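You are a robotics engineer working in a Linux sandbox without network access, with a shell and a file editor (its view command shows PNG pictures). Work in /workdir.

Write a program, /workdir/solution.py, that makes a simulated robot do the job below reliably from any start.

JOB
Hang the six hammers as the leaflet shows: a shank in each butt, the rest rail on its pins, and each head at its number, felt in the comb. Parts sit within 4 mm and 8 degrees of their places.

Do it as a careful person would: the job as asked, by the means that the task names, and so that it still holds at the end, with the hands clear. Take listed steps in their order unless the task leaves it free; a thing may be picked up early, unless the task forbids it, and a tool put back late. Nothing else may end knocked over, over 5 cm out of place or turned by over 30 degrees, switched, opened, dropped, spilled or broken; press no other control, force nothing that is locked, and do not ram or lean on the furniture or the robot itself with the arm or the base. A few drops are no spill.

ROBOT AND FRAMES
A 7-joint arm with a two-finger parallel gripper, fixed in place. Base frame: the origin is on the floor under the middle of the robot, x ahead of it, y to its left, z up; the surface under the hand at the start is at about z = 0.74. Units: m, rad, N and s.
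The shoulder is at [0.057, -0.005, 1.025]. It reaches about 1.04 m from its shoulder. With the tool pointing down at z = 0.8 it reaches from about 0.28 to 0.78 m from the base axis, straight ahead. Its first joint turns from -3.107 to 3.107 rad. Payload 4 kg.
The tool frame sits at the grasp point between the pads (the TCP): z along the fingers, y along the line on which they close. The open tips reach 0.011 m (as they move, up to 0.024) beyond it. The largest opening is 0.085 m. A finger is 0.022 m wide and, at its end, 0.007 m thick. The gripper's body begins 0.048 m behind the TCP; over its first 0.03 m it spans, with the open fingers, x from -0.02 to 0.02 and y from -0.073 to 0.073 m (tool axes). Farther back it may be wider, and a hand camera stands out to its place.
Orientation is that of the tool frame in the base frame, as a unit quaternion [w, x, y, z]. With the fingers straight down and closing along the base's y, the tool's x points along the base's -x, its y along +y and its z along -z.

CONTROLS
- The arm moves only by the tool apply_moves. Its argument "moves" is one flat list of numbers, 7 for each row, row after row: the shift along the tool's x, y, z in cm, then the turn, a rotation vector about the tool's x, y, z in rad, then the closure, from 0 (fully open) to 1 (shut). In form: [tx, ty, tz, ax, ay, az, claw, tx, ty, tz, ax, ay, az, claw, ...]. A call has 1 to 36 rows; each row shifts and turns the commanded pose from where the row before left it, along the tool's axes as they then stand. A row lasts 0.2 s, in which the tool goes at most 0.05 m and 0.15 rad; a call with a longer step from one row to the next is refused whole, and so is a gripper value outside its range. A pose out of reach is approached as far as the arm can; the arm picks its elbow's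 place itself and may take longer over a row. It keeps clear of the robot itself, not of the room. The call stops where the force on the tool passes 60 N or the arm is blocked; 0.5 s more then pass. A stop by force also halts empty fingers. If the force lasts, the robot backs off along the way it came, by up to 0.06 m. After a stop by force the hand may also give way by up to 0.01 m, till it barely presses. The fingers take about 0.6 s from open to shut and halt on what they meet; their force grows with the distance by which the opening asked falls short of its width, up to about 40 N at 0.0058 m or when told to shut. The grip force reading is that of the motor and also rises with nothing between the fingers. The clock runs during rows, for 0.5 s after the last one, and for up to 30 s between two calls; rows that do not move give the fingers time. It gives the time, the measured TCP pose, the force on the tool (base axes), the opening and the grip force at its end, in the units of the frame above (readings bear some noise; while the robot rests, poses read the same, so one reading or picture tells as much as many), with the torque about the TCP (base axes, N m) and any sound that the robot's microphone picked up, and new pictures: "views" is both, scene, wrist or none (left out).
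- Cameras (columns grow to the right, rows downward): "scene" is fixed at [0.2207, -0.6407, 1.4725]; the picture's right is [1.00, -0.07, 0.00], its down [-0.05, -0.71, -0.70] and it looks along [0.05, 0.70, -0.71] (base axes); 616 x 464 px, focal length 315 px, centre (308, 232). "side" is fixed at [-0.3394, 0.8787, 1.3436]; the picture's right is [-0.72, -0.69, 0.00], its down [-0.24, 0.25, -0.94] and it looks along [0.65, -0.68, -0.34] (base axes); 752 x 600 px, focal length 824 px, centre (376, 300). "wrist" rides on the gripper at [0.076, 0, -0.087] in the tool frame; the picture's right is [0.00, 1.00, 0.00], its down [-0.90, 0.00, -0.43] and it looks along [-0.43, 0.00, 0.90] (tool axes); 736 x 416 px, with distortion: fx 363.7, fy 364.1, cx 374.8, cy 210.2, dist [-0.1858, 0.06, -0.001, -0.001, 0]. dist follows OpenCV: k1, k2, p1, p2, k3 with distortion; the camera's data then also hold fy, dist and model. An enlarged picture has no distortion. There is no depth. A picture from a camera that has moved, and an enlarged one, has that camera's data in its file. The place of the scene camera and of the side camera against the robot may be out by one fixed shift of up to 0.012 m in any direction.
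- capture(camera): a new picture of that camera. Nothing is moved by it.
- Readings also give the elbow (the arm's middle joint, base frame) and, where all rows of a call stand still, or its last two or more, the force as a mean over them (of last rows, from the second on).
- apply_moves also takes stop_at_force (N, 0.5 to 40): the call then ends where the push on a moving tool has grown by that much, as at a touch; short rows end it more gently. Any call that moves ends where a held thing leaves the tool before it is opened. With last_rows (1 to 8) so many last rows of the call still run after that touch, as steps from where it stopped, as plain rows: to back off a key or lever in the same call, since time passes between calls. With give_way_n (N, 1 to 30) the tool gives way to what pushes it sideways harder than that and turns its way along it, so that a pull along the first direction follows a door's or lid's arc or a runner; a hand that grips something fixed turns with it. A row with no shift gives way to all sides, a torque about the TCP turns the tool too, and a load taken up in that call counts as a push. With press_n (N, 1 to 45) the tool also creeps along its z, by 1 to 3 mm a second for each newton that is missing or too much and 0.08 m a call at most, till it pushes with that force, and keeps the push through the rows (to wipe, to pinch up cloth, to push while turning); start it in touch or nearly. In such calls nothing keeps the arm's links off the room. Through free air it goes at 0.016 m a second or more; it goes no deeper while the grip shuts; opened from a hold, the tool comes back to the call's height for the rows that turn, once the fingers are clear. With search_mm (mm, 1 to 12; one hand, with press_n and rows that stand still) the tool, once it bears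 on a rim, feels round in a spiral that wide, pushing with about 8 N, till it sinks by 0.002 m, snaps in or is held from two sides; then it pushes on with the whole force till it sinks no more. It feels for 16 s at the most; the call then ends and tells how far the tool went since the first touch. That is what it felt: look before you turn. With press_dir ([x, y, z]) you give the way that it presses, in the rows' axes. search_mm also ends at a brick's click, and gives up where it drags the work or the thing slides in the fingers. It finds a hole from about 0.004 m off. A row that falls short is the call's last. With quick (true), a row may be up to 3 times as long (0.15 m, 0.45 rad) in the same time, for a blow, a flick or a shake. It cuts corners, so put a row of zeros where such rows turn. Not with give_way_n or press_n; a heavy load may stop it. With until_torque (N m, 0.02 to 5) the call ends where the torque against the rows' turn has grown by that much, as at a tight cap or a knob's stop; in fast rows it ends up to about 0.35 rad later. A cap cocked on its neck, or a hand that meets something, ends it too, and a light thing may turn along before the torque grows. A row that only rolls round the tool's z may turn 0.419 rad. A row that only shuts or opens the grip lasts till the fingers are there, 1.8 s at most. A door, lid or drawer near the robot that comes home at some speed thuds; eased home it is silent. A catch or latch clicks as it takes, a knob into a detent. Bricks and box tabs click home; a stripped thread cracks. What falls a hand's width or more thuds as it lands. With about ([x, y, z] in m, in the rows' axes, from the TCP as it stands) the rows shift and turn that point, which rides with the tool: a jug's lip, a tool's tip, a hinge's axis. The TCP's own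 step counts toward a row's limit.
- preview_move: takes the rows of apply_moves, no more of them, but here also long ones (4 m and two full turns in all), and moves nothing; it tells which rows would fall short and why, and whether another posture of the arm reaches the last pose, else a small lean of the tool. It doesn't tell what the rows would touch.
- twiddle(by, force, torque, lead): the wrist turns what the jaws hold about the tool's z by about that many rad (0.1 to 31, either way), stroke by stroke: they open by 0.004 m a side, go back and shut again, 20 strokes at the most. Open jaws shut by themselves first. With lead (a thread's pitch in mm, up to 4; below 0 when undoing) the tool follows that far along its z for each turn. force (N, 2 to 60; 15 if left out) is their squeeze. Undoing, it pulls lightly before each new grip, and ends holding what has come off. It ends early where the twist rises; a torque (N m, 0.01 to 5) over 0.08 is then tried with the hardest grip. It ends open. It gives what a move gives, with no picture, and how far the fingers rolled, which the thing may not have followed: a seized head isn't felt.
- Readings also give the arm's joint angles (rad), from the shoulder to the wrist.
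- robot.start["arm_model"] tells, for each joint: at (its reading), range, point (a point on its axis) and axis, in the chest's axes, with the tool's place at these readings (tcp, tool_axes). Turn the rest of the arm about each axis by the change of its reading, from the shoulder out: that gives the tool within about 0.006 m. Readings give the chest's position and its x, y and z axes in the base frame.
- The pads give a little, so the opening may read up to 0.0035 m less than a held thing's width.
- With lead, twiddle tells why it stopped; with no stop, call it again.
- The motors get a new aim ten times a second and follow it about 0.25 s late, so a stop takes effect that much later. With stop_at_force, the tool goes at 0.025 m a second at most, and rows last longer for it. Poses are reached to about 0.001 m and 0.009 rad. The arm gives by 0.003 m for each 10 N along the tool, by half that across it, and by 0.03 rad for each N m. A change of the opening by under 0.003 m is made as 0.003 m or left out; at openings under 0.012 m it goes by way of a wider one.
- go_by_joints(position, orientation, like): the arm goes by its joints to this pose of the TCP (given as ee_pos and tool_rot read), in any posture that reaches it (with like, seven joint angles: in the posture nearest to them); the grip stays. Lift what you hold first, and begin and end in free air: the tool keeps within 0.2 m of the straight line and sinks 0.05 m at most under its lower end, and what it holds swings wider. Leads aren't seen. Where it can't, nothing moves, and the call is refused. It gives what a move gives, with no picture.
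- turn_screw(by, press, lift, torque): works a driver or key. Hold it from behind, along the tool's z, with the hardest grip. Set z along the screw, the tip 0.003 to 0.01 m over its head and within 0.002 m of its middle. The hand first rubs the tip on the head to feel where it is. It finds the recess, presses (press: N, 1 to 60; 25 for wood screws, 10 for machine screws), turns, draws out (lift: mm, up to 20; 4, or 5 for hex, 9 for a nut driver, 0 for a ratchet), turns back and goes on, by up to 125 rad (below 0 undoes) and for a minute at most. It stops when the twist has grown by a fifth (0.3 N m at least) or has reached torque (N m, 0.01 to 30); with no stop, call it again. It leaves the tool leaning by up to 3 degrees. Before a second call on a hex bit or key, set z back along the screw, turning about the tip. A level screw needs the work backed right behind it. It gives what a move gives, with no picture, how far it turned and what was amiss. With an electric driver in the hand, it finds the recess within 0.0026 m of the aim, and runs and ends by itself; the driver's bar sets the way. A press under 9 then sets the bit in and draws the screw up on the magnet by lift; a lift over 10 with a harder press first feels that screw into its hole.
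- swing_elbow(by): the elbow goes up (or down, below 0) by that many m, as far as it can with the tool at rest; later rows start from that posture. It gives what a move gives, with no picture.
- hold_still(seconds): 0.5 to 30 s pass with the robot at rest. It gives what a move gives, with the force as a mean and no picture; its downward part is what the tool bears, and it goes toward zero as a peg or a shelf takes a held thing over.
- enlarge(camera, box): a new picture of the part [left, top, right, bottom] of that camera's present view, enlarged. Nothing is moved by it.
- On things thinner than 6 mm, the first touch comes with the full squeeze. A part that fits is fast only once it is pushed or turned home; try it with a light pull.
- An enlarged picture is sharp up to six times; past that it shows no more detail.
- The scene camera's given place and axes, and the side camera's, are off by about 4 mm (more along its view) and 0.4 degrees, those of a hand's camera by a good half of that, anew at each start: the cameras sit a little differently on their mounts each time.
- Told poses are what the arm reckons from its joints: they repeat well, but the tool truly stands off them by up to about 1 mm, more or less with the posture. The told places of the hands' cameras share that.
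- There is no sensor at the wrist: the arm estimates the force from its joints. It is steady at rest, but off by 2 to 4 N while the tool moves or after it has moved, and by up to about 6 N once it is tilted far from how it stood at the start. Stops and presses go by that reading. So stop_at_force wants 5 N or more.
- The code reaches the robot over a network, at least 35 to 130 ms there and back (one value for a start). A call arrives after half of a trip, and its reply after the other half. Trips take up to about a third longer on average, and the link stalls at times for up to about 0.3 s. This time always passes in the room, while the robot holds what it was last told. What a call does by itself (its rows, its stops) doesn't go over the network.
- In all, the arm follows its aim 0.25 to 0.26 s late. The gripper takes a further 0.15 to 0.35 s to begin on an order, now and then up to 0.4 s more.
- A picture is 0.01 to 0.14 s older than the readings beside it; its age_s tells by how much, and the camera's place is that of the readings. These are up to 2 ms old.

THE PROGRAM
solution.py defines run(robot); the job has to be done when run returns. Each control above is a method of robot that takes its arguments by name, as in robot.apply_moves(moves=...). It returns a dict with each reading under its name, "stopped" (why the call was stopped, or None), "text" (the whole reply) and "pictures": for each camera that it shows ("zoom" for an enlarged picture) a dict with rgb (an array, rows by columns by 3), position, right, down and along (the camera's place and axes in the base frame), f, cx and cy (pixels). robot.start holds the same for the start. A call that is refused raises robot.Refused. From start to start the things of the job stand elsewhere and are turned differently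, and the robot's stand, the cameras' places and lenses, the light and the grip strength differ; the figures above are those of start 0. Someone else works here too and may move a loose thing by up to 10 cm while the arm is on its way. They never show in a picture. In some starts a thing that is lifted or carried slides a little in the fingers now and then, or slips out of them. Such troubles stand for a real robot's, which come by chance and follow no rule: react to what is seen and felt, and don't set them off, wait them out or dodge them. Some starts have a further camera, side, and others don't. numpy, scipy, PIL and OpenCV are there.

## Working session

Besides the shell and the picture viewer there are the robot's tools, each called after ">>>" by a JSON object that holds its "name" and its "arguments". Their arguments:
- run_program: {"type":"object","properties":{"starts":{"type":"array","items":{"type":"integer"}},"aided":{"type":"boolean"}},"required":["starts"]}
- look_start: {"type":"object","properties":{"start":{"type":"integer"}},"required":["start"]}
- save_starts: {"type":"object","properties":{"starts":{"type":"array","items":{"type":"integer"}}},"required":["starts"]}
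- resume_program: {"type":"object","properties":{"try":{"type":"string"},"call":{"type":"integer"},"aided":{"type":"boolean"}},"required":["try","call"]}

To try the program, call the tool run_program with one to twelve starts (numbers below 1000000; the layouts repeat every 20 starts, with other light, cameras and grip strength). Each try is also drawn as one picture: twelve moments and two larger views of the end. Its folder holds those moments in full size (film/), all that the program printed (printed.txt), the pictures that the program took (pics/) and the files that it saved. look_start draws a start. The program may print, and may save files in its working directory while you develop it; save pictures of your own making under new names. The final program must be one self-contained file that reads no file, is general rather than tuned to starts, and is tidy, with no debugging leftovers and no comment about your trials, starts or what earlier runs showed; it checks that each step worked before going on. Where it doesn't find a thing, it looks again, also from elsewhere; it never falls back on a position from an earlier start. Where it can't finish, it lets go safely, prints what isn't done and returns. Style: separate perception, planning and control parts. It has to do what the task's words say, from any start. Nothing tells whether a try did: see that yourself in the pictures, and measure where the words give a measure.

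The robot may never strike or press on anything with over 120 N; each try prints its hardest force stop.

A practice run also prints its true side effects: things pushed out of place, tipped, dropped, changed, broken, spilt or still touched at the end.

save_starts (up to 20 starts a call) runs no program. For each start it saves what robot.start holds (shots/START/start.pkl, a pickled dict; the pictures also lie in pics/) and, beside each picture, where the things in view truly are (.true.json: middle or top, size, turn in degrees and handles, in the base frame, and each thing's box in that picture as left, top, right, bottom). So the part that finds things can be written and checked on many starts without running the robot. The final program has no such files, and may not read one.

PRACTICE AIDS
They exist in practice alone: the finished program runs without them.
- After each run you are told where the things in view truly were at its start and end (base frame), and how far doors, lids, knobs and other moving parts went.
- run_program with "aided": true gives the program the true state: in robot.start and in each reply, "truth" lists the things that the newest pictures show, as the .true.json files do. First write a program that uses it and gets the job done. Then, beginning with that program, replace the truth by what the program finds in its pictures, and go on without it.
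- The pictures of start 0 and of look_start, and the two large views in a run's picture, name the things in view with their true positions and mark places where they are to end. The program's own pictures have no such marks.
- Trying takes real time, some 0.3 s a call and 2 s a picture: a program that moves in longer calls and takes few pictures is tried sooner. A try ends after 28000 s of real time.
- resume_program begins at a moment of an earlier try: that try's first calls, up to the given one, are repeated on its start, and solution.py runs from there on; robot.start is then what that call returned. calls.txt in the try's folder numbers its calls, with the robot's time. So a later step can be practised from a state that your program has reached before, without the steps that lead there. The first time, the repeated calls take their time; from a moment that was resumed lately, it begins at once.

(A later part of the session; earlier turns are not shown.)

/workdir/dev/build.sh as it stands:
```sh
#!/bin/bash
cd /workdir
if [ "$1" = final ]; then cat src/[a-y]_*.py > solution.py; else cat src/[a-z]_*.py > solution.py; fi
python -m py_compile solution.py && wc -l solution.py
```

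```bash
cd /workdir; mkdir -p src_drag && cp src/*.py src_drag/ && cp src_v29/*.py src/ && dev/build.sh final; cmp solution.py dev/final_v29.py && echo same; wc -l solution.py; awk 'length>100' solution.py | wc -l; grep -nE "open\(|import|truth|pickle|np\.load|imread|imwrite|save" solution.py; sed -n 1,420p solution.py
```

```text
2123 solution.py
same
2123 solution.py
0
7:import collections
8:import contextlib
9:import functools
10:import itertools
12:import cv2
13:import numpy as np
14:from scipy.ndimage import gaussian_filter1d
15:from scipy.optimize import linear_sum_assignment
16:from scipy.spatial import ConvexHull
17:from scipy.spatial.transform import Rotation
1566:    def open(self, width):
1676:        self.arm.open(FULL_OPENING)
1727:        self.arm.open(grip.opening)
1746:            arm.open(grip.opening)
1820:        arm.open(opening)
1865:        arm.open(40)
1938:            arm.open(36)
"""Hang six piano hammers on their jig: the shanks, the rest rail, then the heads by number.

The parts of the program, in order: geometry, models of the things, perception (the models'
edges are fitted to wrist pictures), planning (grips and waypoints), control, and the job.
Lengths are in mm and angles in rad; a pose is a 4 x 4 matrix.
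"""
import collections
import contextlib
import functools
import itertools

import cv2
import numpy as np
from scipy.ndimage import gaussian_filter1d
from scipy.optimize import linear_sum_assignment
from scipy.spatial import ConvexHull
from scipy.spatial.transform import Rotation

# ======================================================================================
# Geometry
# ======================================================================================

X, Y, Z = np.eye(3)
ORIGIN = np.zeros(3)
DEGREE = np.pi / 180


def pose(offset=ORIGIN, rotvec=ORIGIN):
    matrix = np.eye(4)
    matrix[:3, :3] = Rotation.from_rotvec(rotvec).as_matrix()
    matrix[:3, 3] = offset
    return matrix


def shift(x=0.0, y=0.0, z=0.0):
    matrix = np.eye(4)
    matrix[:3, 3] = x, y, z
    return matrix


def turn(axis, angle, about=ORIGIN):
    return pose(about, np.multiply(axis, angle)) @ shift(*np.negative(about))


def inverse(matrix):
    return np.linalg.inv(matrix)


def mapped(matrix, points):
    return np.asarray(points, float) @ matrix[:3, :3].T + matrix[:3, 3]


def rotvec_of(matrix):
    return Rotation.from_matrix(matrix[:3, :3]).as_rotvec()


def length(vector):
    return np.linalg.norm(vector, axis=-1)


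def unit(vector):
    return vector / np.maximum(length(vector), 1e-9)[..., None]


def wrapped(angle):
    return (angle + np.pi) % (2 * np.pi) - np.pi


def heading_of(vector):
    return np.arctan2(vector[1], vector[0])


def angle_between(a, b):
    return np.arccos(np.clip(unit(a) @ unit(b), -1, 1))


def ramp(value, low, high):
    return np.clip((value - low) / (high - low), 0, 1)


# ======================================================================================
# Models. The x axis of jig, rack, heads and rail runs along the row from hammer 1 to 6;
# y points to the felt side. Jig, rack and stand have their origins on the table.
# ======================================================================================

TABLE_Z, WORK_RADIUS = 740.0, 850.0
SLOT_PITCH = 32.0
SLOT_X = SLOT_PITCH * (np.arange(6) - 2.5)
BORE_Y, BORE_MOUTH_Z, BORE_FLOOR_Z = -5.0, 90.0, 73.5
PIN_X, PIN_Y, PIN_TOP_Z, CHEEK_TOP_Z = 115.0, -20.75, 138.0, 118.0
SHANK_LENGTH, SHANK_RADIUS = 105.0, 2.75
STAND_HOLES = [(x, y) for y in (-24.0, 24.0) for x in (-40.0, 0.0, 40.0)]
STAND_TOP_Z, STAND_FLOOR_Z = 30.6, 10.0
RACK_PEG_Y, RACK_HEAD_Z = -22.5, 40.2
TAIL_HALF, TAIL_END_Y, FELT_Y, FELT_TIP_Y, HUNG_HEAD_Z = 5.2, -12.0, 20.0, 65.0, 177.0
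FELT_PROFILE = [(28.5, 0.77), (36.5, 0.935), (41.5, 0.98), (46.5, 0.95), (54.5, 0.745),
                (61.5, 0.39), (FELT_TIP_Y, 0)]
HEAD_MIDDLE_Y = (TAIL_END_Y + FELT_TIP_Y) / 2
RAIL_HALF_LENGTH, RAIL_HALF, RAIL_WIDTH, RAIL_MIDDLE_Y = 127.9, 8.0, 19.7, 1.9
PAD_LENGTH, PAD_HALF_WIDTH, PAD_THICKNESS, FULL_OPENING = 35.0, 11.0, 6.56, 85.2


class Shape:
    """A rigid model: points on its edges, the convex solids that fill it, coloured spots."""

    def __init__(self, spacing):
        self.spacing = spacing
        # Each row: point, tangent, radius (of a rod's outline), weight, depth of plain colour.
        self.edges = np.zeros((0, 9))
        self.solids = np.zeros((0, 14, 4))  # bounding planes, normals outward
        self.colour = "pale"  # of the solids that are added next
        self.blocks = []  # (colour, corners) of each solid
        self.spots = []  # (colour, height, points in plan) while it stands on the table
        self.core = []  # (colour, points) that show their colour however it lies
        self.spine = np.eye(4)  # a frame at its middle, with x along its length

    def _add(self, points, tangents, radius, weight=None, plain=0.0):
        weight = weight or min(1.0, np.sqrt(4 / len(points)))
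        rest = np.tile([radius, weight, plain], (len(points), 1))
        rows = np.hstack([points, np.broadcast_to(tangents, points.shape), rest])
        self.edges = np.vstack([self.edges, rows])

    def line(self, start, end, radius=0.0, weight=None):
        along = np.subtract(end, start, dtype=float)
        count = max(2, int(length(along) / self.spacing))
        parts = np.arange(1, count + 1) / (count + 1)
        self._add(start + np.outer(parts, along), unit(along), radius, weight)

    def path(self, corners):
        for start, end in zip(corners, corners[1:]):
            self.line(start, end)

    def loop(self, corners):
        self.path(corners + corners[:1])

    def ring(self, centre, radius, degrees=range(0, 360, 30), weight=None, plain=0.0):
        angles = np.array(degrees) * DEGREE
        outward = np.column_stack([np.cos(angles), np.sin(angles), 0 * angles])
        self._add(centre + radius * outward, np.cross(Z, outward), 0.0, weight, plain)

    def solid(self, corners):
        planes = np.unique(ConvexHull(np.array(corners, float)).equations.round(5), axis=0)
        padded = np.resize(planes, self.solids.shape[1:])
        self.solids = np.concatenate([self.solids, padded[None]])
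        self.blocks.append((self.colour, corners))

    def prism(self, x_range, profile):
        """A convex profile in (y, z), drawn out along x."""
        near, far = ([(x, y, z) for y, z in profile] for x in x_range)
        self.solid(near + far)
        self.loop(near)
        self.loop(far)
        for start, end in zip(near, far):
            self.line(start, end)

    def box(self, x_range, y_range, z_range):
        (y0, y1), (z0, z1) = y_range, z_range
        self.prism(x_range, [(y0, z0), (y1, z0), (y1, z1), (y0, z1)])

    def rod(self, x, y, z_range, radius):
        for side in (-radius, radius):
            self.line((x, y, z_range[0]), (x, y, z_range[1]), side)
        angles = np.arange(8) * np.pi / 4
        self.solid([(x + radius * np.cos(a), y + radius * np.sin(a), z)
                    for a in angles for z in z_range])

    def comb(self, half_length, y_range, z_range, floors):
        """A bar with a notch for each head."""
        (y0, y1), (z0, z1) = y_range, z_range
        ends = np.r_[-half_length, np.add.outer(SLOT_X, [-7.15, 7.15]).ravel(), half_length]
        for left, right in ends.reshape(-1, 2):
            self.solid(lattice((left, right), y_range, z_range))
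            self.loop([(left, y0, z1), (right, y0, z1), (right, y1, z1), (left, y1, z1)])
        for x, floor in zip(SLOT_X, floors):
            self.solid(lattice((x - 8, x + 8), y_range, (z0, floor)))
        for y in y_range:
            self.line((-half_length, y, z0), (half_length, y, z0))

    def paint(self, colour, z, xs, ys):
        self.spots.append((colour, z, lattice(xs, ys)))

    def dye(self, colour, *points):
        self.core.append((colour, np.vstack(points)))

    def surround(self, half_x, half_y):
        """The table that shows all round a thing that stands by itself."""
        self.paint("table", 0, np.linspace(-half_x, half_x, 9), (-half_y, half_y))
        self.paint("table", 0, (-half_x, half_x), np.linspace(-half_y, half_y, 7)[1:-1])


def both(half, centre=0.0):
    return centre - half, centre + half


def lattice(*coordinates):
    return np.array(list(itertools.product(*map(np.atleast_1d, coordinates))), float)


def jig_shape():
    shape = Shape(5.0)
    shape.box(both(139.7), both(74.7), (0, 23.2))
    for side in (-1, 1):
        cheek = both(4.5, side * PIN_X)
        shape.prism(cheek, [(-54.7, 23.2), (64.3, 23.2), (46.7, 117.9), (-31.9, 117.9)])
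        shape.prism(cheek, [(18.1, 117.9), (46.7, 117.9), (46.7, 174.9), (28.8, 174.9)])
        shape.rod(side * PIN_X, PIN_Y, (CHEEK_TOP_Z, PIN_TOP_Z - 3), 2.0)
    shape.box(both(110.5), (11.2, 32.9), (60, 81.9))
    shape.comb(110.5, (30.15, 45.25), (147.7, 175.9), 160.9 + 1.58 * np.arange(6))
    for x in SLOT_X:
        shape.box(both(6.0, x), (-11.9, 2.1), (75.3, 90.2))
        shape.ring((x, BORE_Y, 90.1), 4.0)
        shape.box(both(4.8, x), (-44.5, -36.1), (55, 76.0))
    shape.paint("pale", 23, np.linspace(-130, 130, 9), np.linspace(-66, 66, 5))
    shape.paint("pale", 82, np.linspace(-100, 100, 7), (22,))
    shape.paint("pale", 165, np.linspace(-104, 104, 14), (38,))
    shape.surround(155, 90)
    return shape


def stand_shape():
    shape = Shape(4.0)
    shape.colour = "dark"
    shape.box(both(59.8), both(44.8), (0, STAND_TOP_Z))
    shape.paint("dark", STAND_TOP_Z, np.linspace(-53, 53, 6), np.linspace(-38, 38, 5))
    shape.surround(78, 63)
    return shape


def rack_shape():
    shape = Shape(4.0)
    shape.comb(98.8, (12.3, 27.4), (19.0, 39.3), [24.0] * 6)
    for x in SLOT_X:
        shape.rod(x, RACK_PEG_Y, (19.0, RACK_HEAD_Z + 1.5), SHANK_RADIUS)
    shape.colour = "dark"
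    shape.box(both(104.4), both(46.85), (0, 19.0))
    shape.paint("dark", 19, np.linspace(-96, 96, 13), (-41, -28, -15))
    shape.paint("pale", 39, np.linspace(-96, 96, 7), (16, 23))
    shape.surround(120, 62)
    return shape


def shank_shape():
    """The origin is at the middle of the lower end; z runs along the shank."""
    shape = Shape(3.0)
    shape.rod(0, 0, (0.8, SHANK_LENGTH - 0.8), SHANK_RADIUS)
    shape.ring((0, 0, 0.8), SHANK_RADIUS)
    shape.ring((0, 0, SHANK_LENGTH - 0.8), SHANK_RADIUS)
    shape.dye("pale", lattice(0, 0, np.linspace(2, SHANK_LENGTH - 2, 15)))
    shape.spine = shift(z=SHANK_LENGTH / 2) @ turn(X, np.pi / 2) @ turn(Z, np.pi / 2)
    return shape


def held_shank_shape():
    """A shank as the camera, on its -y side, sees it in the fingers: its ends count the most."""
    shape = Shape(5.0)
    shape.rod(0, 0, (0.8, SHANK_LENGTH - 0.8), SHANK_RADIUS)
    shape.ring((0, 0, 0.8), SHANK_RADIUS, range(210, 331, 15), 1.0, plain=4.0)
    shape.ring((0, 0, SHANK_LENGTH - 0.8), SHANK_RADIUS, range(30, 151, 15), 1.0)
    return shape


def felt_half(number):
    """Half the thickness of a head's felt; head 1 is the thickest."""
    return 16 - 1.6 * (number - 1)


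def head_shape(number):
    """The origin is on the bore's axis, half way through the tail."""
    shape, half = Shape(2.0), felt_half(number)
    shape.colour = "dark"
    shape.box(both(TAIL_HALF), (TAIL_END_Y, FELT_Y), both(TAIL_HALF))
    shape.colour = "white"
    upper = np.array([(FELT_Y, max(5.4, 0.39 * half))] + [(y, z * half) for y, z in FELT_PROFILE])
    felt = np.vstack([upper, upper[-2::-1] * (1, -1)])
    core = (felt[2:-2] - (FELT_Y, 0)) * (0.767, 0.6) + (FELT_Y, 0)
    cover = (felt[1:-1] - (FELT_Y, 0)) * (0.92, 0.85) + (FELT_Y, 0)
    for side in (-1, 1):
        shape.path([(side * 5.25, y, z) for y, z in felt])
        shape.path([(side * 5.05, y, z) for y, z in core])
    shape.solid([(x, y, side * z) for x in both(5.25) for side in (-1, 1)
                 for y, z in upper[[0, 1, 3, 5, 6, 7]]])
    shape.dye("white", [(0, y, z) for y, z in cover])
    shape.dye("dark", lattice(0, np.linspace(TAIL_END_Y + 2, FELT_Y - 2, 5), 0))
    shape.spine = shift(y=HEAD_MIDDLE_Y) @ turn(Z, np.pi / 2)
    return shape


def held_head_shape(number):
    """A head as the wrist camera sees it in the fingers: the edges across it count the most."""
    shape = head_shape(number)
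    for y, z in ((TAIL_END_Y, -TAIL_HALF), (TAIL_END_Y, TAIL_HALF), (FELT_Y, TAIL_HALF)):
        shape.line((-TAIL_HALF, y, z), (TAIL_HALF, y, z), weight=1.5)
    shape.ring((0, 0, -TAIL_HALF), SHANK_RADIUS + 0.15, weight=1.0)
    return shape


def rail_shape():
    """The origin is at the middle of the wood; the holes run along z."""
    shape = Shape(4.0)
    shape.box(both(RAIL_HALF_LENGTH), both(7.9), both(RAIL_HALF))
    shape.colour = "green"
    shape.box(both(103.3), (7.9, 11.75), both(6.8))
    for x, z in itertools.product(both(PIN_X), both(RAIL_HALF)):
        shape.ring((x, 0, z), 2.25)
    shape.paint("pale", 12, np.linspace(-122, 122, 25), (-2, 2))
    shape.paint("table", 8, (-150, -144, -138, 138, 144, 150), (-3, 3))
    shape.surround(140, 30)
    shape.dye("pale", lattice(np.linspace(-124, 124, 9), -4, both(5)))
    shape.dye("green", lattice(np.linspace(-100, 100, 6), 10.3, both(5)))
    return shape


def fingertip_depth(opening):
    """How far the fingertips reach beyond the tool's origin."""
    return np.sqrt(57.15 ** 2 - (opening / 2 - 5.2) ** 2) - 33


def pads_shape(opening):
    """The edges of the finger pads that the wrist camera sees, in the tool frame."""
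    shape = Shape(2.0)
    tip, x = fingertip_depth(opening) - 1, PAD_HALF_WIDTH
    for side in (-1, 1):
        inner, seam, outer = side * (opening / 2 + np.array([0, 1.58, PAD_THICKNESS]))
        for edge_x, y in ((-x, inner), (x, inner), (x, seam), (x, outer)):
            shape.line((edge_x, y, tip - PAD_LENGTH), (edge_x, y, tip))
        shape.line((-x, inner, tip), (x, inner, tip))
        shape.line((x, inner, tip), (x, outer, tip))
        shape.line((x, seam, tip - PAD_LENGTH), (x, outer, tip - PAD_LENGTH))
    return shape


@functools.lru_cache(maxsize=None)
def gripper_shape(opening):
    """Fingers, linkage and palm in the tool frame."""
    shape = Shape(4.0)
    tip, inner = fingertip_depth(opening), opening / 2
    for side in (-1, 1):
        finger = [(inner, tip), (inner + 9, tip), (inner + 14, tip - 5), (inner + 14, tip - 42),
                  (inner, tip - 42)]
        link = [(inner + 2, tip - 42), (inner + 19, tip - 40), (inner + 29, tip - 48),
                (max(68, inner + 31), -68), (60, -90), (min(inner + 2, 12), -70)]
        shape.prism(both(PAD_HALF_WIDTH), [(side * y, z) for y, z in finger])
        shape.prism(both(20), [(side * y, z) for y, z in link])
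    shape.box(both(20), both(38), (-78, -48))
    return shape


def wrist_shape():
    """What stands behind the palm, the camera included, in the tool frame."""
    shape = Shape(10.0)
    shape.box(both(40), both(40), (-150, -72))
    shape.box((-62, -40), both(22), (-125, -80))
    shape.box((58, 98), both(18), (-120, -76))
    shape.box((40, 78), both(47), (-165, -138))
    shape.box(both(50), both(50), (-350, -150))
    return shape


def obstacle_shape():
    """Stands for something unseen that stopped the hand: a block in its wrist's place."""
    shape = Shape(5.0)
    shape.colour = None
    shape.box(both(10), both(10), (-120, -100))
    return shape


class Thing:
    """A shape at a pose, which is kept relative to whatever carries the thing."""

    def __init__(self, name, shape, local=None, carrier=None):
        self.name, self.shape, self.carrier = name, shape, carrier
        self.local = np.eye(4) if local is None else local

    @property
    def pose(self):
        return self.local if self.carrier is None else self.carrier.pose @ self.local

    @pose.setter
    def pose(self, value):
        self.local = value if self.carrier is None else inverse(self.carrier.pose) @ value

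    def hand_to(self, carrier):
        current = self.pose
        self.carrier = carrier
        self.pose = current

    def at(self, where):
        return Thing(self.name, self.shape, where)

    def points(self):
        return mapped(self.pose, self.shape.edges[:, :3])

    def distance_to(self, points):
        """A lower bound of each point's distance from the thing; negative inside."""
        planes = self.shape.solids
        local = mapped(inverse(self.pose), points)
        heights = np.tensordot(local, planes[..., :3], (1, 2)) + planes[..., 3]
        return heights.max(2).min(1)

    def hides(self, points, eye):
        """Which of the points cannot be seen from the eye for this thing."""
        planes, to_local = self.shape.solids, inverse(self.pose)
        local = mapped(to_local, points)
        height = np.tensordot(local, planes[..., :3], (1, 2)) + planes[..., 3] + 0.25
        rise = np.tensordot(mapped(to_local, eye) - local, planes[..., :3], (1, 2))
        crossing = -height / np.where(np.abs(rise) < 1e-9, 1e-9, rise)
        enter = np.where(rise <= -1e-9, crossing, 0).max(2, initial=0)
        leave = np.where(rise > -1e-9, crossing, 1).min(2, initial=1)
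        return (enter < leave).any(1)


# ======================================================================================
# Perception
# ======================================================================================

class View:
    """A picture with its camera's pose and lens, and the things that may block the sight."""

    def __init__(self, picture, camera, blockers=(), slack=0.0):
        self.image = cv2.GaussianBlur(picture["rgb"].astype(np.float32), (0, 0), 0.8)
```

```bash
cd /workdir; sed -n 1490,1830p solution.py
```

```text
            moves = [float(value) for row in rows[first:first + 36] for value in (*row, self.claw)]
            reply = self.robot.apply_moves(moves=moves, views="none", **options)
            self._note(reply)
            if self.held is not None and self.opening < self.grip_width - 3:
                raise Lost(f"{self.release(None).name} slipped out of the fingers")
            if reply["stopped"]:
                return False
        return True

    def follow(self, poses, guard=None):
        """Pass through closely spaced poses; with guard (N), only until something is touched."""
        steps = [inverse(a) @ b for a, b in zip([self.pose, *poses], poses)]
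        rows = [(*step[:3, 3] / 10, *rotvec_of(step)) for step in steps] + [(0,) * 6]
        return self._send(rows, **({} if guard is None else {"stop_at_force": guard}))

    def move(self, goal, step=BRISK, guard=None, pivot=ORIGIN):
        return self.follow(between(self.pose, goal, pivot, step), guard)

    def nudge(self, offset, step=SLOW, guard=None):
        return self.move(shift(*offset) @ self.pose, step, guard)

    def settle(self, goal, step=SLOW, guard=None, tolerance=0.65):
        """Move to a near goal and work off the error that the joints leave; False if the
        hand does not get there."""
        free = self.move(goal, step, guard)
        for _ in range(4):
            error = goal[:3, 3] - self.pose[:3, 3]
            if not free or max(length(error[:2]), abs(error[2]) / 2) < tolerance:
                break
            free = self.nudge(0.7 * error, SLOW, guard)
        return free and length(goal[:3, 3] - self.pose[:3, 3]) < 4

    def outline(self):
        """Points of the hand, and of what it holds should that slip, in the tool frame."""
        points = hand_points(np.eye(4), self.opening)
        if self.held is None:
            return points
        held = mapped(self.held.local, self.held.shape.edges[:, :3])
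        return np.vstack([points, held, held + self.held.play.sag * Z])

    def _cross_over(self, goal, pivot):
        """Rise to the safe height and go to above the goal; False if the arm gets tangled."""
        outline = self.outline()
        up, over = raised(self.pose, outline), raised(goal, outline)
        twist = feasible_twist(self.pose, goal, self.joints[6])
        twist += wrapped(twist_between(up, over) - twist)
        path = between(self.pose, up, pivot, FAST) + between(up, over, pivot, FAST, twist)
        if not self.follow(path):
            raise Setback("the arm was stopped on its way")
        return (max(abs(self.joints[2]), abs(self.joints[4])) < 2.2
                and elbow_swing(self.pose, self.elbow) < 1.0
                and length(rotvec_of(inverse(self.pose) @ over)) < 0.2)

    def _untangle(self, pivot):
        """Unwind joints that have turned against each other, in a pose that this hardly shifts."""
        goal = neutral(self.pose)
        self._cross_over(goal, pivot)
        self._note(self.robot.swing_elbow(by=0.4))
        x, y, z, w = Rotation.from_matrix(goal[:3, :3]).as_quat()
        like = [heading_of(wrist_offset(goal)), 0, 0, 2.1, 0, 0.15, heading_of(forearm(goal))]
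        with contextlib.suppress(self.robot.Refused):
            self._note(self.robot.go_by_joints(position=list(goal[:3, 3] / 1000),
                                               orientation=[w, x, y, z], like=like))

    def travel(self, goal, guard=None):
        """Go to a pose by way of the safe height; with guard (N), feel the way down."""
        pivot = ORIGIN if self.held is None else self.held.local[:3, 3]
        if not self._cross_over(goal, pivot):
            self._untangle(pivot)
            self._cross_over(goal, pivot)
        for step in (FAST, BRISK):
            error = inverse(self.pose) @ goal
            if length(error[:3, 3]) > 3 or length(rotvec_of(error)) > 0.02:
                if not self.move(goal, step, guard, pivot):
                    raise Blocked(goal)

    def open(self, width):
        self.claw = max(0.0, 1 - width / FULL_OPENING)
        self._send([(0,) * 6] * 2)

    def close(self):
        self.claw = 1.0
        self._send([(0,) * 6] * 2)

    def take(self, part):
        part.hand_to(self.hand, held=True)
        self.held, self.grip_width = part, self.opening

    def release(self, carrier):
        part, self.held = self.held, None
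        part.hand_to(carrier)
        return part

    def _picture(self, name, camera, points, margin):
        if points is None:
            return self.robot.capture(camera=name)["pictures"][name]
        whole = View(self.robot.start["pictures"][name], camera)
        pixels = whole.project(points).clip(0, whole.size)
        low, high = pixels.min(0) - margin, pixels.max(0) + margin
        half = whole.size / 2 * np.clip(((high - low) / whole.size).max(), 1 / 6, 1)
        centre = ((low + high) / 2).clip(half, whole.size - half)
        box = [float(value) for value in (*(centre - half), *(centre + half))]
        return self.robot.enlarge(camera=name, box=box)["pictures"]["zoom"]

    def look(self, points=None, margin=40):
        """A wrist picture: the whole of it, or enlarged to frame the points."""
        camera = self.pose @ self.mount
        return View(self._picture("wrist", camera, points, margin), camera, [self.hand])

    def look_from_aside(self, points):
        """A picture of the scene camera, enlarged to frame the points."""
        camera = told_camera(self.robot.start["pictures"]["scene"])
        picture = self._picture("scene", camera, points, 5)
        return View(picture, camera, hand_at(self.pose, self.opening), slack=0.3)

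    def calibrate(self):
        """Find how the camera truly sits against the fingers."""
        pads = Thing("pads", pads_shape(self.opening), self.pose)
        view = self.look(pads.points(), margin=12)
        view.blockers = []
        seen, share = fit([pads], [view], [], (1.8, 1.8, 1.8, 0.002, 0.002, 0.002), tolerance=0.08)
        if share > GOOD_FIT:
            self.mount = inverse(seen) @ view.camera
        return share > GOOD_FIT


# ======================================================================================
# The job
# ======================================================================================

TRIES = 10
SWEEP = [mapped(turn(Z, bearing * DEGREE), (radius, 0, TABLE_Z))
         for radius in (570, 440, 700) for bearing in (3, 40, -35, 75, -70)]


class Handler:
    """Looking for parts, picking them up and steering them: what all of the steps share."""

    def __init__(self, robot):
        self.arm, self.bench = Arm(robot), Bench()
        self.first_hold = None

    # ---- Looking ---------------------------------------------------------------------

    def look_from_above(self, target, distance, heading=None, tilt=ORIGIN, points=None):
        arm = self.arm
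        if heading is None:
            heading = heading_of(target) + 0.3 * np.sign(arm.joints[6])
        arm.travel(raised(viewpoint(target, distance, arm.mount, heading, tilt), arm.outline()))
        return arm.look(points)

    def look_around(self, target, distance, points=None):
        """Pictures of a place from three directions."""
        pitch = 0.35 if length(target[:2]) > 540 else -0.35
        heading = heading_of(target) + 0.3 * np.sign(self.arm.joints[6])
        return [self.look_from_above(target, distance, heading, tilt, points)
                for tilt in (0.42 * Y, pitch * X, -0.42 * Y)]

    def find(self, things):
        """Look over the table until all of these things, which stand on it, are found."""
        bench = self.bench
        last_seen = {thing: thing.pose for thing in things if thing not in bench.missing}
        bench.missing.update(things)

        def guesses(thing, view):
            if thing in last_seen:
                yield last_seen[thing]
            yield from bench.guesses(thing, view)

        for target in [where[:3, 3] for where in last_seen.values()] + SWEEP:
            view = self.look_from_above(target, 550, heading_of(target))
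            for thing in things:
                for guess in guesses(thing, view) if thing in bench.missing else ():
                    thing.pose = guess
                    if bench.track(thing, self.arm.look(thing.points(), 15), GOOD_FIT):
                        bench.missing.discard(thing)
                        break
            if not bench.missing.intersection(things):
                return
        lost = ", ".join(thing.name for thing in things if thing in bench.missing)
        raise Setback(f"cannot find the {lost}")

    def search(self, part):
        """Look for a part that may lie anyhow, first where it was last, then all over."""
        bench, last = self.bench, part.spine[:3, 3] * (1, 1, 0) + TABLE_Z * Z
        self.arm.travel(raised(self.arm.pose, self.arm.outline()))
        self.arm.open(FULL_OPENING)
        self.find(bench.holders)
        known = [part.pose, bench.seat(part), part.source.pose]
        for target in [last, *SWEEP]:
            for guess in bench.loose_guesses(part, self.look_around(target, 450), target, known):
                part.pose = guess
                if bench.pin_down(part, self.look_around(part.spine[:3, 3], 330, part.points())):
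                    bench.missing.discard(part)
                    return
        part.pose = shift(*last)
        raise DeadEnd(f"cannot find {part.name}")

    def come_to(self, thing, station, focus=None):
        """Go to station(), a tool pose by the thing, and see that the thing is still there:
        from the station or, if the camera looks past the thing there, from above."""
        is_holder, just_found = thing in self.bench.holders, False
        for _ in range(4):
            self.arm.travel(station(), None if is_holder else TOUCH)
            view, before = self.arm.look(None if focus is None else focus()), thing.pose
            out_of_sight = is_holder and view.shows(thing.points()).mean() < 0.3
            if out_of_sight and just_found:
                return view
            if not out_of_sight and self.bench.track(thing, view):
                if length((thing.pose - before)[:3, 3]) < SLOT_PITCH / 2:
                    return view
            elif is_holder:
                self.find([thing])
                just_found = True
            else:
                raise Lost(f"{thing.name} is no longer where it lay")
        raise Setback(f"cannot make out the {thing.name}")

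    def look_at_jig(self, points=None):
        view = self.arm.look(points)
        if not self.bench.track(self.bench.jig, view, wary=False):
            raise Setback("the jig is no longer where it stood")
        return view

    def both_views(self, part, wrist_view):
        """A wrist picture of a part at the jig and, if the jig shows there, one from aside."""
        aside = self.arm.look_from_aside(np.vstack([part.points(), self.bench.jig.points()]))
        return [wrist_view, aside] if self.bench.register(aside) else [wrist_view]

    def measure_hold(self, wrist_view):
        part = self.arm.held
        self.bench.measure_hold(part, self.both_views(part, wrist_view))

    # ---- Taking and putting ----------------------------------------------------------

    def come_over(self, part, grip, height, focus=None):
        """Bring the open fingers over a part and look at it there."""
        self.arm.open(grip.opening)
        support = part.carrier or part
        return self.come_to(support, lambda: backed(part.pose @ grip.tool, height), focus)

    def seize(self, part, grip, lift):
        """Go down over a part, shut the fingers, check that they hold it, and lift it."""
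        arm = self.arm
        goal = backed(part.pose @ grip.tool, -2.0 * (part.carrier is None))
        lowest = hand_points(goal, grip.width)[:, 2].min()
        goal = shift(z=max(0.0, TABLE_Z + 0.5 - lowest)) @ goal
        above = backed(goal, length(arm.pose[:3, 3] - goal[:3, 3]))
        if arm.settle(above, tolerance=0.8) and arm.move(goal, SLOW, TOUCH):
            arm.settle(goal, guard=TOUCH, tolerance=0.8)
        if length(arm.pose[:3, 3] - goal[:3, 3]) > 6:
            arm.move(above)
            raise Blocked(goal)
        self.bench.obstacles.clear()
        arm.close()
        if abs(arm.opening - grip.width) > 2.2:
            arm.open(grip.opening)
            arm.move(above)
            raise Lost(f"the fingers missed {part.name}")
        part.source = Thing("spot", None, part.local, part.carrier)
        aside = way_out(part, self.bench.besides(part)) if part.carrier is None else ORIGIN
        arm.take(part)
        part.local = self.first_hold = squared_in_fingers(part.local, inverse(grip.tool))
        if aside.any():
            arm.nudge(aside + 5 * Z, SLOW, TOUCH)
        arm.nudge(lift * Z, SLOW, TOUCH)

    def pick_up(self, part, grip, height):
        """Take a part that lies loose. If something was felt beside the rail, the hand comes down
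        off centre, and the shutting fingers sweep the rail away from it."""
        bench, step = self.bench, None
        if part is bench.rail and bench.obstacles:
            bareness = bench.bareness_in(self.look_from_above(part.spine[:3, 3], 400), part)
            step = plan_sidestep(part.pose @ grip.tool, grip.width, bench.besides(part), bareness)
        if step is None:
            self.come_over(part, grip, height)
        else:
            grip = grip._replace(opening=FULL_OPENING)
            self.come_over(part, grip._replace(tool=grip.tool @ step), height)
            part.pose = part.pose @ grip.tool @ step @ inverse(grip.tool)
        self.seize(part, grip, 20)

    def goal_for(self, place, key=ORIGIN):
        """The tool pose that puts the held part at a place, tilted about its key point if
        the arm is too short for that."""
        goal = place @ inverse(self.arm.held.local)
        axis = unit(np.cross(Z, place[:3, 3] - SHOULDER))
        if self.arm.held is self.bench.rail:
            axis = place[:3, 0]
        return leaned(goal, mapped(place, key), axis, FULL_REACH + 1)

    def check_hold(self, place, opening):
        """Put the held part back if it has slipped so far that the hand cannot place it."""
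        part, goal = self.arm.held, self.goal_for(place)
        tilt = length(rotvec_of(inverse(place) @ goal @ part.local))
        if tilt > 3.5 * DEGREE or clearance(goal, opening, self.bench.besides(part)) < -1:
            self.put_back()
            raise Lost(f"{part.name} has slipped in the fingers")

    def align(self, place, keys, measure, tolerance):
        """Steer the held part to place() by pictures, till its key points are there."""
        arm = self.arm
        for attempt in range(5):
            measure()
            error = mapped(place(), keys) - mapped(arm.held.pose, keys)
            if length(error[:, :2]).max() < tolerance * (1 + attempt / 8):
                return
            arm.settle(self.goal_for(place(), np.mean(keys, axis=0)), guard=TOUCH)
        if length((mapped(place(), keys) - mapped(arm.held.pose, keys))[:, :2]).max() > 2:
            raise Setback(f"cannot line up {arm.held.name}")

    def lower_into(self, seat, depth, offsets=()):
        """Lower the held part till it bears, and again at these offsets along the pads while it
        meets a rim; raise a Setback unless it comes to its seat."""
        arm, part, start = self.arm, self.arm.held, self.arm.pose
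        for offset in (0, *offsets):
            if offset:
                arm.settle(shift(*offset * unit(np.cross(Z, start[:3, 1]))) @ start, guard=TOUCH)
            arm.nudge(-(depth + 11) * Z, CREEP, LIGHT_TOUCH)
            height = (inverse(seat) @ part.pose)[2, 3]
            if abs(height) <= 3.2:
                return
            arm.nudge((depth - height + 4) * Z)
            if height < 0:
                break
        raise Setback(f"{part.name} does not go home")

    def let_go(self, carrier, opening, rise):
        arm = self.arm
        arm.release(carrier)
        arm.open(opening)
        arm.move(backed(arm.pose, rise), SLOW, TOUCH)

    def lay_down(self, goal, opening):
        """Set the held part down gently at a tool pose; it has to be looked for again."""
        arm = self.arm
        arm.travel(shift(z=30) @ goal)
        arm.settle(shift(z=14) @ goal, guard=TOUCH, tolerance=0.5)
        arm.move(goal, CREEP, LIGHT_TOUCH)
        self.bench.missing.add(arm.held)
        self.let_go(None, opening, 35)
```

```bash
cd /workdir; sed -n 1830,2123p solution.py
```

```text
        self.let_go(None, opening, 35)

    def put_back(self):
        """Return the held part to where it was taken from."""
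        spot, scenery = self.arm.held.source, self.bench.besides(self.arm.held)

        def goal():
            level, as_taken = self.goal_for(spot.pose), spot.pose @ inverse(self.first_hold)
            return level if clearance(level, 19, scenery) > -1 else as_taken

        if spot.carrier is not None:
            self.come_to(spot.carrier, lambda: raised(goal(), self.arm.outline()))
        self.lay_down(goal(), self.arm.opening + 8)

    def shift_part(self, part, planner):
        """Lay a part down so that the hand can take it as it must."""
        near = part.spine[:3, 3]
        view = self.look_from_above(np.r_[520 * unit(near[:2] * (1, 0.6)), TABLE_Z], 550)
        plan = planner(self.bench.besides(part), self.bench.bareness_in(view, part))
        if plan is None:
            raise DeadEnd(f"cannot get at {part.name}")
        grip, release = plan
        self.pick_up(part, grip, 35)
        self.lay_down(release, grip.opening)


class Job(Handler):
    """The steps of the leaflet, each checked before the next."""

    def __init__(self, robot):
        super().__init__(robot)
        self.rail_release = None

    def survey(self):
        arm, bench = self.arm, self.bench
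        arm.open(40)
        for target in SWEEP:
            if arm.calibrate():
                break
            self.look_from_above(target, 450)
        self.find([*bench.holders, bench.rail])
        bench.number_shanks()
        self.read_heads()

    def read_heads(self):
        arm, rack = self.arm, self.bench.rack

        def station(distance):
            target = mapped(rack.pose, (0, -5, 40))
            return viewpoint(target, distance, arm.mount, heading_of(rack.pose[:3, 1]))

        for distance in (240, 300, 200):
            view = self.come_to(rack, functools.partial(station, distance), rack.points)
            if self.bench.number_heads(view):
                return
        raise Setback("cannot read the heads' numbers")

    # ---- Shanks ----------------------------------------------------------------------

    def fetch_shank(self, shank):
        bench, standing = self.bench, shank.pose[2, 2] > 0.95
        butt = bench.jig.pose @ shift(*shank.seat[:3, 3])
        planner = plan_standing_shank if standing else plan_fallen_shank
        plan = planner(shank.pose, butt, bench.besides(shank))
        if plan is None:
            shank.pose = spun_level(shank.pose)
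            return self.shift_part(shank, functools.partial(plan_shank_shift, shank, butt))
        shank.pose, grip, seat = plan
        shank.seat = inverse(bench.jig.pose) @ seat
        shank.play = SHANK_PLAY if standing else SLANTED_SHANK_PLAY
        view = self.come_over(shank, grip, 50 if standing else 35, (shank.carrier or shank).points)
        if not bench.measure(shank, [view], (0.3, 0.3, 0.3, 0.02, 0.02, 1e-4), 12 * Z):
            raise Lost(f"{shank.name} is no longer where it was")
        self.seize(shank, grip, 28)

    def place_shank(self, shank):
        arm, bench = self.arm, self.bench
        hover = BORE_MOUTH_Z - BORE_FLOOR_Z + 3

        def goal(lift):
            return self.goal_for(bench.seat(shank, lift))

        def station():
            return raised(goal(0), arm.outline())

        def measure():
            self.measure_hold(self.look_at_jig(shank.points()))

        self.come_to(bench.jig, station)
        self.measure_hold(arm.look(shank.points()))
        if shank.play is SLANTED_SHANK_PLAY:  # settle its swing here, where the comb hides nothing
            arm.move(station(), pivot=shank.local[:3, 3])
            self.measure_hold(arm.look(shank.points()))
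            shank.play = PLUMB_SHANK_PLAY
        arm.move(goal(hover + 28), pivot=shank.local[:3, 3])
        measure()
        arm.settle(goal(hover), guard=TOUCH)
        self.align(lambda: bench.seat(shank, hover), [ORIGIN], measure, 0.8)
        self.lower_into(bench.seat(shank), hover, both(2.5))
        self.let_go(bench.jig, 16, 44)
        shank.pose = bench.seat(shank)
        self.check(shank, shank.points(), (0.2, 0.2, 1.5, 0.012, 0.012, 1e-4), 8 * Z)

    # ---- Rail ------------------------------------------------------------------------

    def fetch_rail(self, rail):
        arm, bench = self.arm, self.bench
        if rail.pose[2, 2] > 0.9:
            arm.open(36)
            if not bench.face_rail(self.look_from_above(rail.pose[:3, 3], 330)):
                raise Lost("cannot make out the rail")
        plan = plan_rail(rail.pose, bench.seat(rail), bench.besides(rail))
        if plan is None:
            planner = functools.partial(plan_rail_shift, rail, bench.seat(rail), bench.stand)
            return self.shift_part(rail, planner)
        grip, self.rail_release = plan
        lying = rail.pose
        self.pick_up(rail, grip, 25)
        bearing = unit(lying[:2, 3] + bench.jig.pose[:2, 3])
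        turning_place = np.r_[520 * bearing, TABLE_Z + SAFE_HEIGHT + RAIL_PLAY.sag + 10]
        for facing in (lying, bench.seat(rail)):
            arm.travel(self.goal_for(pose(turning_place, Z * heading_of(facing[:3, 0]))))

    def place_rail(self, rail):
        arm, bench = self.arm, self.bench
        holes = [(x, 0, -RAIL_HALF) for x in both(PIN_X)]

        def place(lift, standoff=0.0):
            return bench.seat(rail) @ shift(0, -standoff, lift) @ self.rail_release

        def station():
            high = place(76 + RAIL_PLAY.sag, 7)
            return leaned(self.goal_for(high), high[:3, 3], high[:3, 0])

        def measure():
            self.measure_hold(self.look_at_jig())

        self.measure_hold(self.come_to(bench.jig, station))
        self.check_hold(place(0), 27)
        arm.move(self.goal_for(place(65, 7)), pivot=rail.local[:3, 3])
        measure()
        arm.move(self.goal_for(place(30, 6)), SLOW, TOUCH, rail.local[:3, 3])
        measure()
        arm.settle(self.goal_for(place(17)), guard=TOUCH)
        self.align(lambda: place(17), holes, measure, 0.8)
        arm.nudge(-17 * Z, CREEP, TOUCH)
        measure()
        if length(mapped(place(0) - rail.pose, holes)).max() > 5:
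            arm.nudge(22 * Z)
            raise Setback("the rail does not go on its pins")
        self.let_go(bench.jig, 27, 30)
        rail.pose = bench.seat(rail)
        self.check(rail, None, (0.5, 0.5, 3, 0.01, 0.02, 0.003))

    # ---- Heads -----------------------------------------------------------------------

    def fetch_head(self, head):
        bench = self.bench
        grip = plan_head(head.pose, bench.seat(head), bench.besides(head))
        if grip is None:
            return self.shift_part(head, functools.partial(plan_head_shift, head))
        surroundings = [(-60, -30, -20), (60, 50, 10)]
        view = self.come_over(head, grip, 38, lambda: mapped(head.pose, surroundings))
        if not bench.measure(head, [view], (0.4, 0.4, 0.3, 0.015, 0.015, 0.03)):
            raise Lost(f"{head.name} is no longer where it was")
        self.seize(head, grip, 22)

    def place_head(self, head):
        arm, bench = self.arm, self.bench
        shank = bench.shanks[bench.heads.index(head)]
        entry, mouth = BORE_FLOOR_Z + SHANK_LENGTH + TAIL_HALF - HUNG_HEAD_Z, -TAIL_HALF * Z

        def on_shank(lift=0.0, back=0.0):
            x, y, _ = mapped(inverse(bench.jig.pose) @ shank.pose, SHANK_LENGTH * Z)
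            return bench.jig.pose @ shift(x, y + back, HUNG_HEAD_Z + lift)

        def goal(lift, back=0.0):
            return self.goal_for(on_shank(entry + lift, back), mouth)

        def with_shank():
            return np.vstack([head.points(), shank.points()])

        def measure():
            self.measure_hold(arm.look(np.vstack([head.points(), mapped(shank.pose, [90 * Z])]), 8))

        self.measure_hold(self.come_to(bench.jig, lambda: raised(goal(0), arm.outline())))
        self.check_hold(on_shank(), 18)
        arm.move(goal(26, max(0.0, 2 - 35 * head.local[2, 1])), pivot=head.local[:3, 3])
        views = self.both_views(head, self.look_at_jig(with_shank()))
        shank.pose = bench.seat(shank)
        bench.measure(shank, views, (0.15, 0.15, 0.2, 0.012, 0.012, 1e-4), 8 * Z)
        bench.measure_hold(head, views)
        arm.move(goal(8), SLOW, TOUCH)
        arm.settle(goal(2.5), guard=TOUCH, tolerance=0.5)
        self.align(lambda: on_shank(entry + 2.5), [mouth], measure, 0.6)
        self.lower_into(on_shank(), entry + 2.5)
        self.let_go(bench.jig, 18, 36)
        head.pose = on_shank()
        self.check(head, with_shank(), (1, 1, 1.5, 0.03, 0.02, 0.03))

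    # ---- The whole -------------------------------------------------------------------

    def check(self, part, points, doubt, about=ORIGIN):
        """See that a part that has just been let go sits at its place."""
        bench = self.bench
        bench.missing.add(part)
        views = self.both_views(part, self.look_at_jig(points))
        bench.missing.discard(part)
        if not (bench.measure(part, views, doubt, about) and bench.is_home(part)):
            raise Lost(f"{part.name} does not sit at its place")

    def hang(self, part, fetch, place):
        """Fetch a part and place it, again after each setback, till it is seen at its place."""
        arm, bench, chances = self.arm, self.bench, 0  # chances: tries left with the present hold
        for _ in range(TRIES):
            try:
                if arm.held is not None and chances == 0:
                    self.put_back()
                if part in bench.missing:
                    part.hand_to(None)
                    self.search(part)
                if arm.held is None:
                    if bench.is_home(part):
                        return part.hand_to(bench.jig)
                    chances = 0
                    fetch(part)
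                    chances = 3
                if arm.held is not None:
                    chances -= 1
                    return place(part)
            except Lost:
                bench.missing.add(part)
            except Blocked as touch:
                if arm.held is None:
                    bench.obstacles.append(Thing("obstacle", obstacle_shape(), touch.goal))
                    bench.missing.add(part)
            except DeadEnd:
                raise
            except Setback:
                continue
        raise Setback(f"{part.name} will not go to its place")

    def inspect(self):
        """Look at the finished jig from above; a head or rail that is amiss counts as missing."""
        bench, jig = self.bench, self.bench.jig
        middle = mapped(jig.pose, 150 * Z)
        station = functools.partial(viewpoint, middle, 280, self.arm.mount, heading_of(middle))
        views = self.both_views(bench.rail, self.come_to(jig, station, jig.points))
        for part in [bench.rail, *bench.heads]:
            seen = bench.measure(part, views, (0.7, 0.7, 1, 0.01, 0.01, 0.01))
            if not (seen and bench.is_home(part)):
                bench.missing.add(part)

    def work(self):
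        bench = self.bench
        self.survey()
        steps = [(shank, self.fetch_shank, self.place_shank) for shank in bench.shanks]
        steps.append((bench.rail, self.fetch_rail, self.place_rail))
        steps += [(head, self.fetch_head, self.place_head) for head in bench.heads]
        for step in steps:
            self.hang(*step)
        self.inspect()
        for step in steps:
            if step[0] in bench.missing:
                self.hang(*step)
        self.withdraw()

    def withdraw(self):
        """Leave the hand empty and clear of everything."""
        arm = self.arm
        if arm.held is not None:
            self.put_back()
        arm.travel(raised(arm.pose, arm.outline() + 40 * Z))

    def undone(self):
        parts = [*self.bench.shanks, self.bench.rail, *self.bench.heads]
        return [part.name for part in parts if part.seat is None or not self.bench.is_home(part)]


def squared_in_fingers(seen, planned):
    """A part's pose in the tool frame once the shut pads have centred and squared it."""
    error = seen @ inverse(planned)
    x, _, z = error[:3, 3]
    return pose((x, 0, z), Y * rotvec_of(error)[1]) @ planned


def run(robot):
    job = Job(robot)
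    try:
        job.work()
    except (Setback, robot.Refused) as reason:
        with contextlib.suppress(Setback, robot.Refused):
            job.withdraw()
        print(f"Stopped: {reason}. Not hung: {', '.join(job.undone())}.")
```

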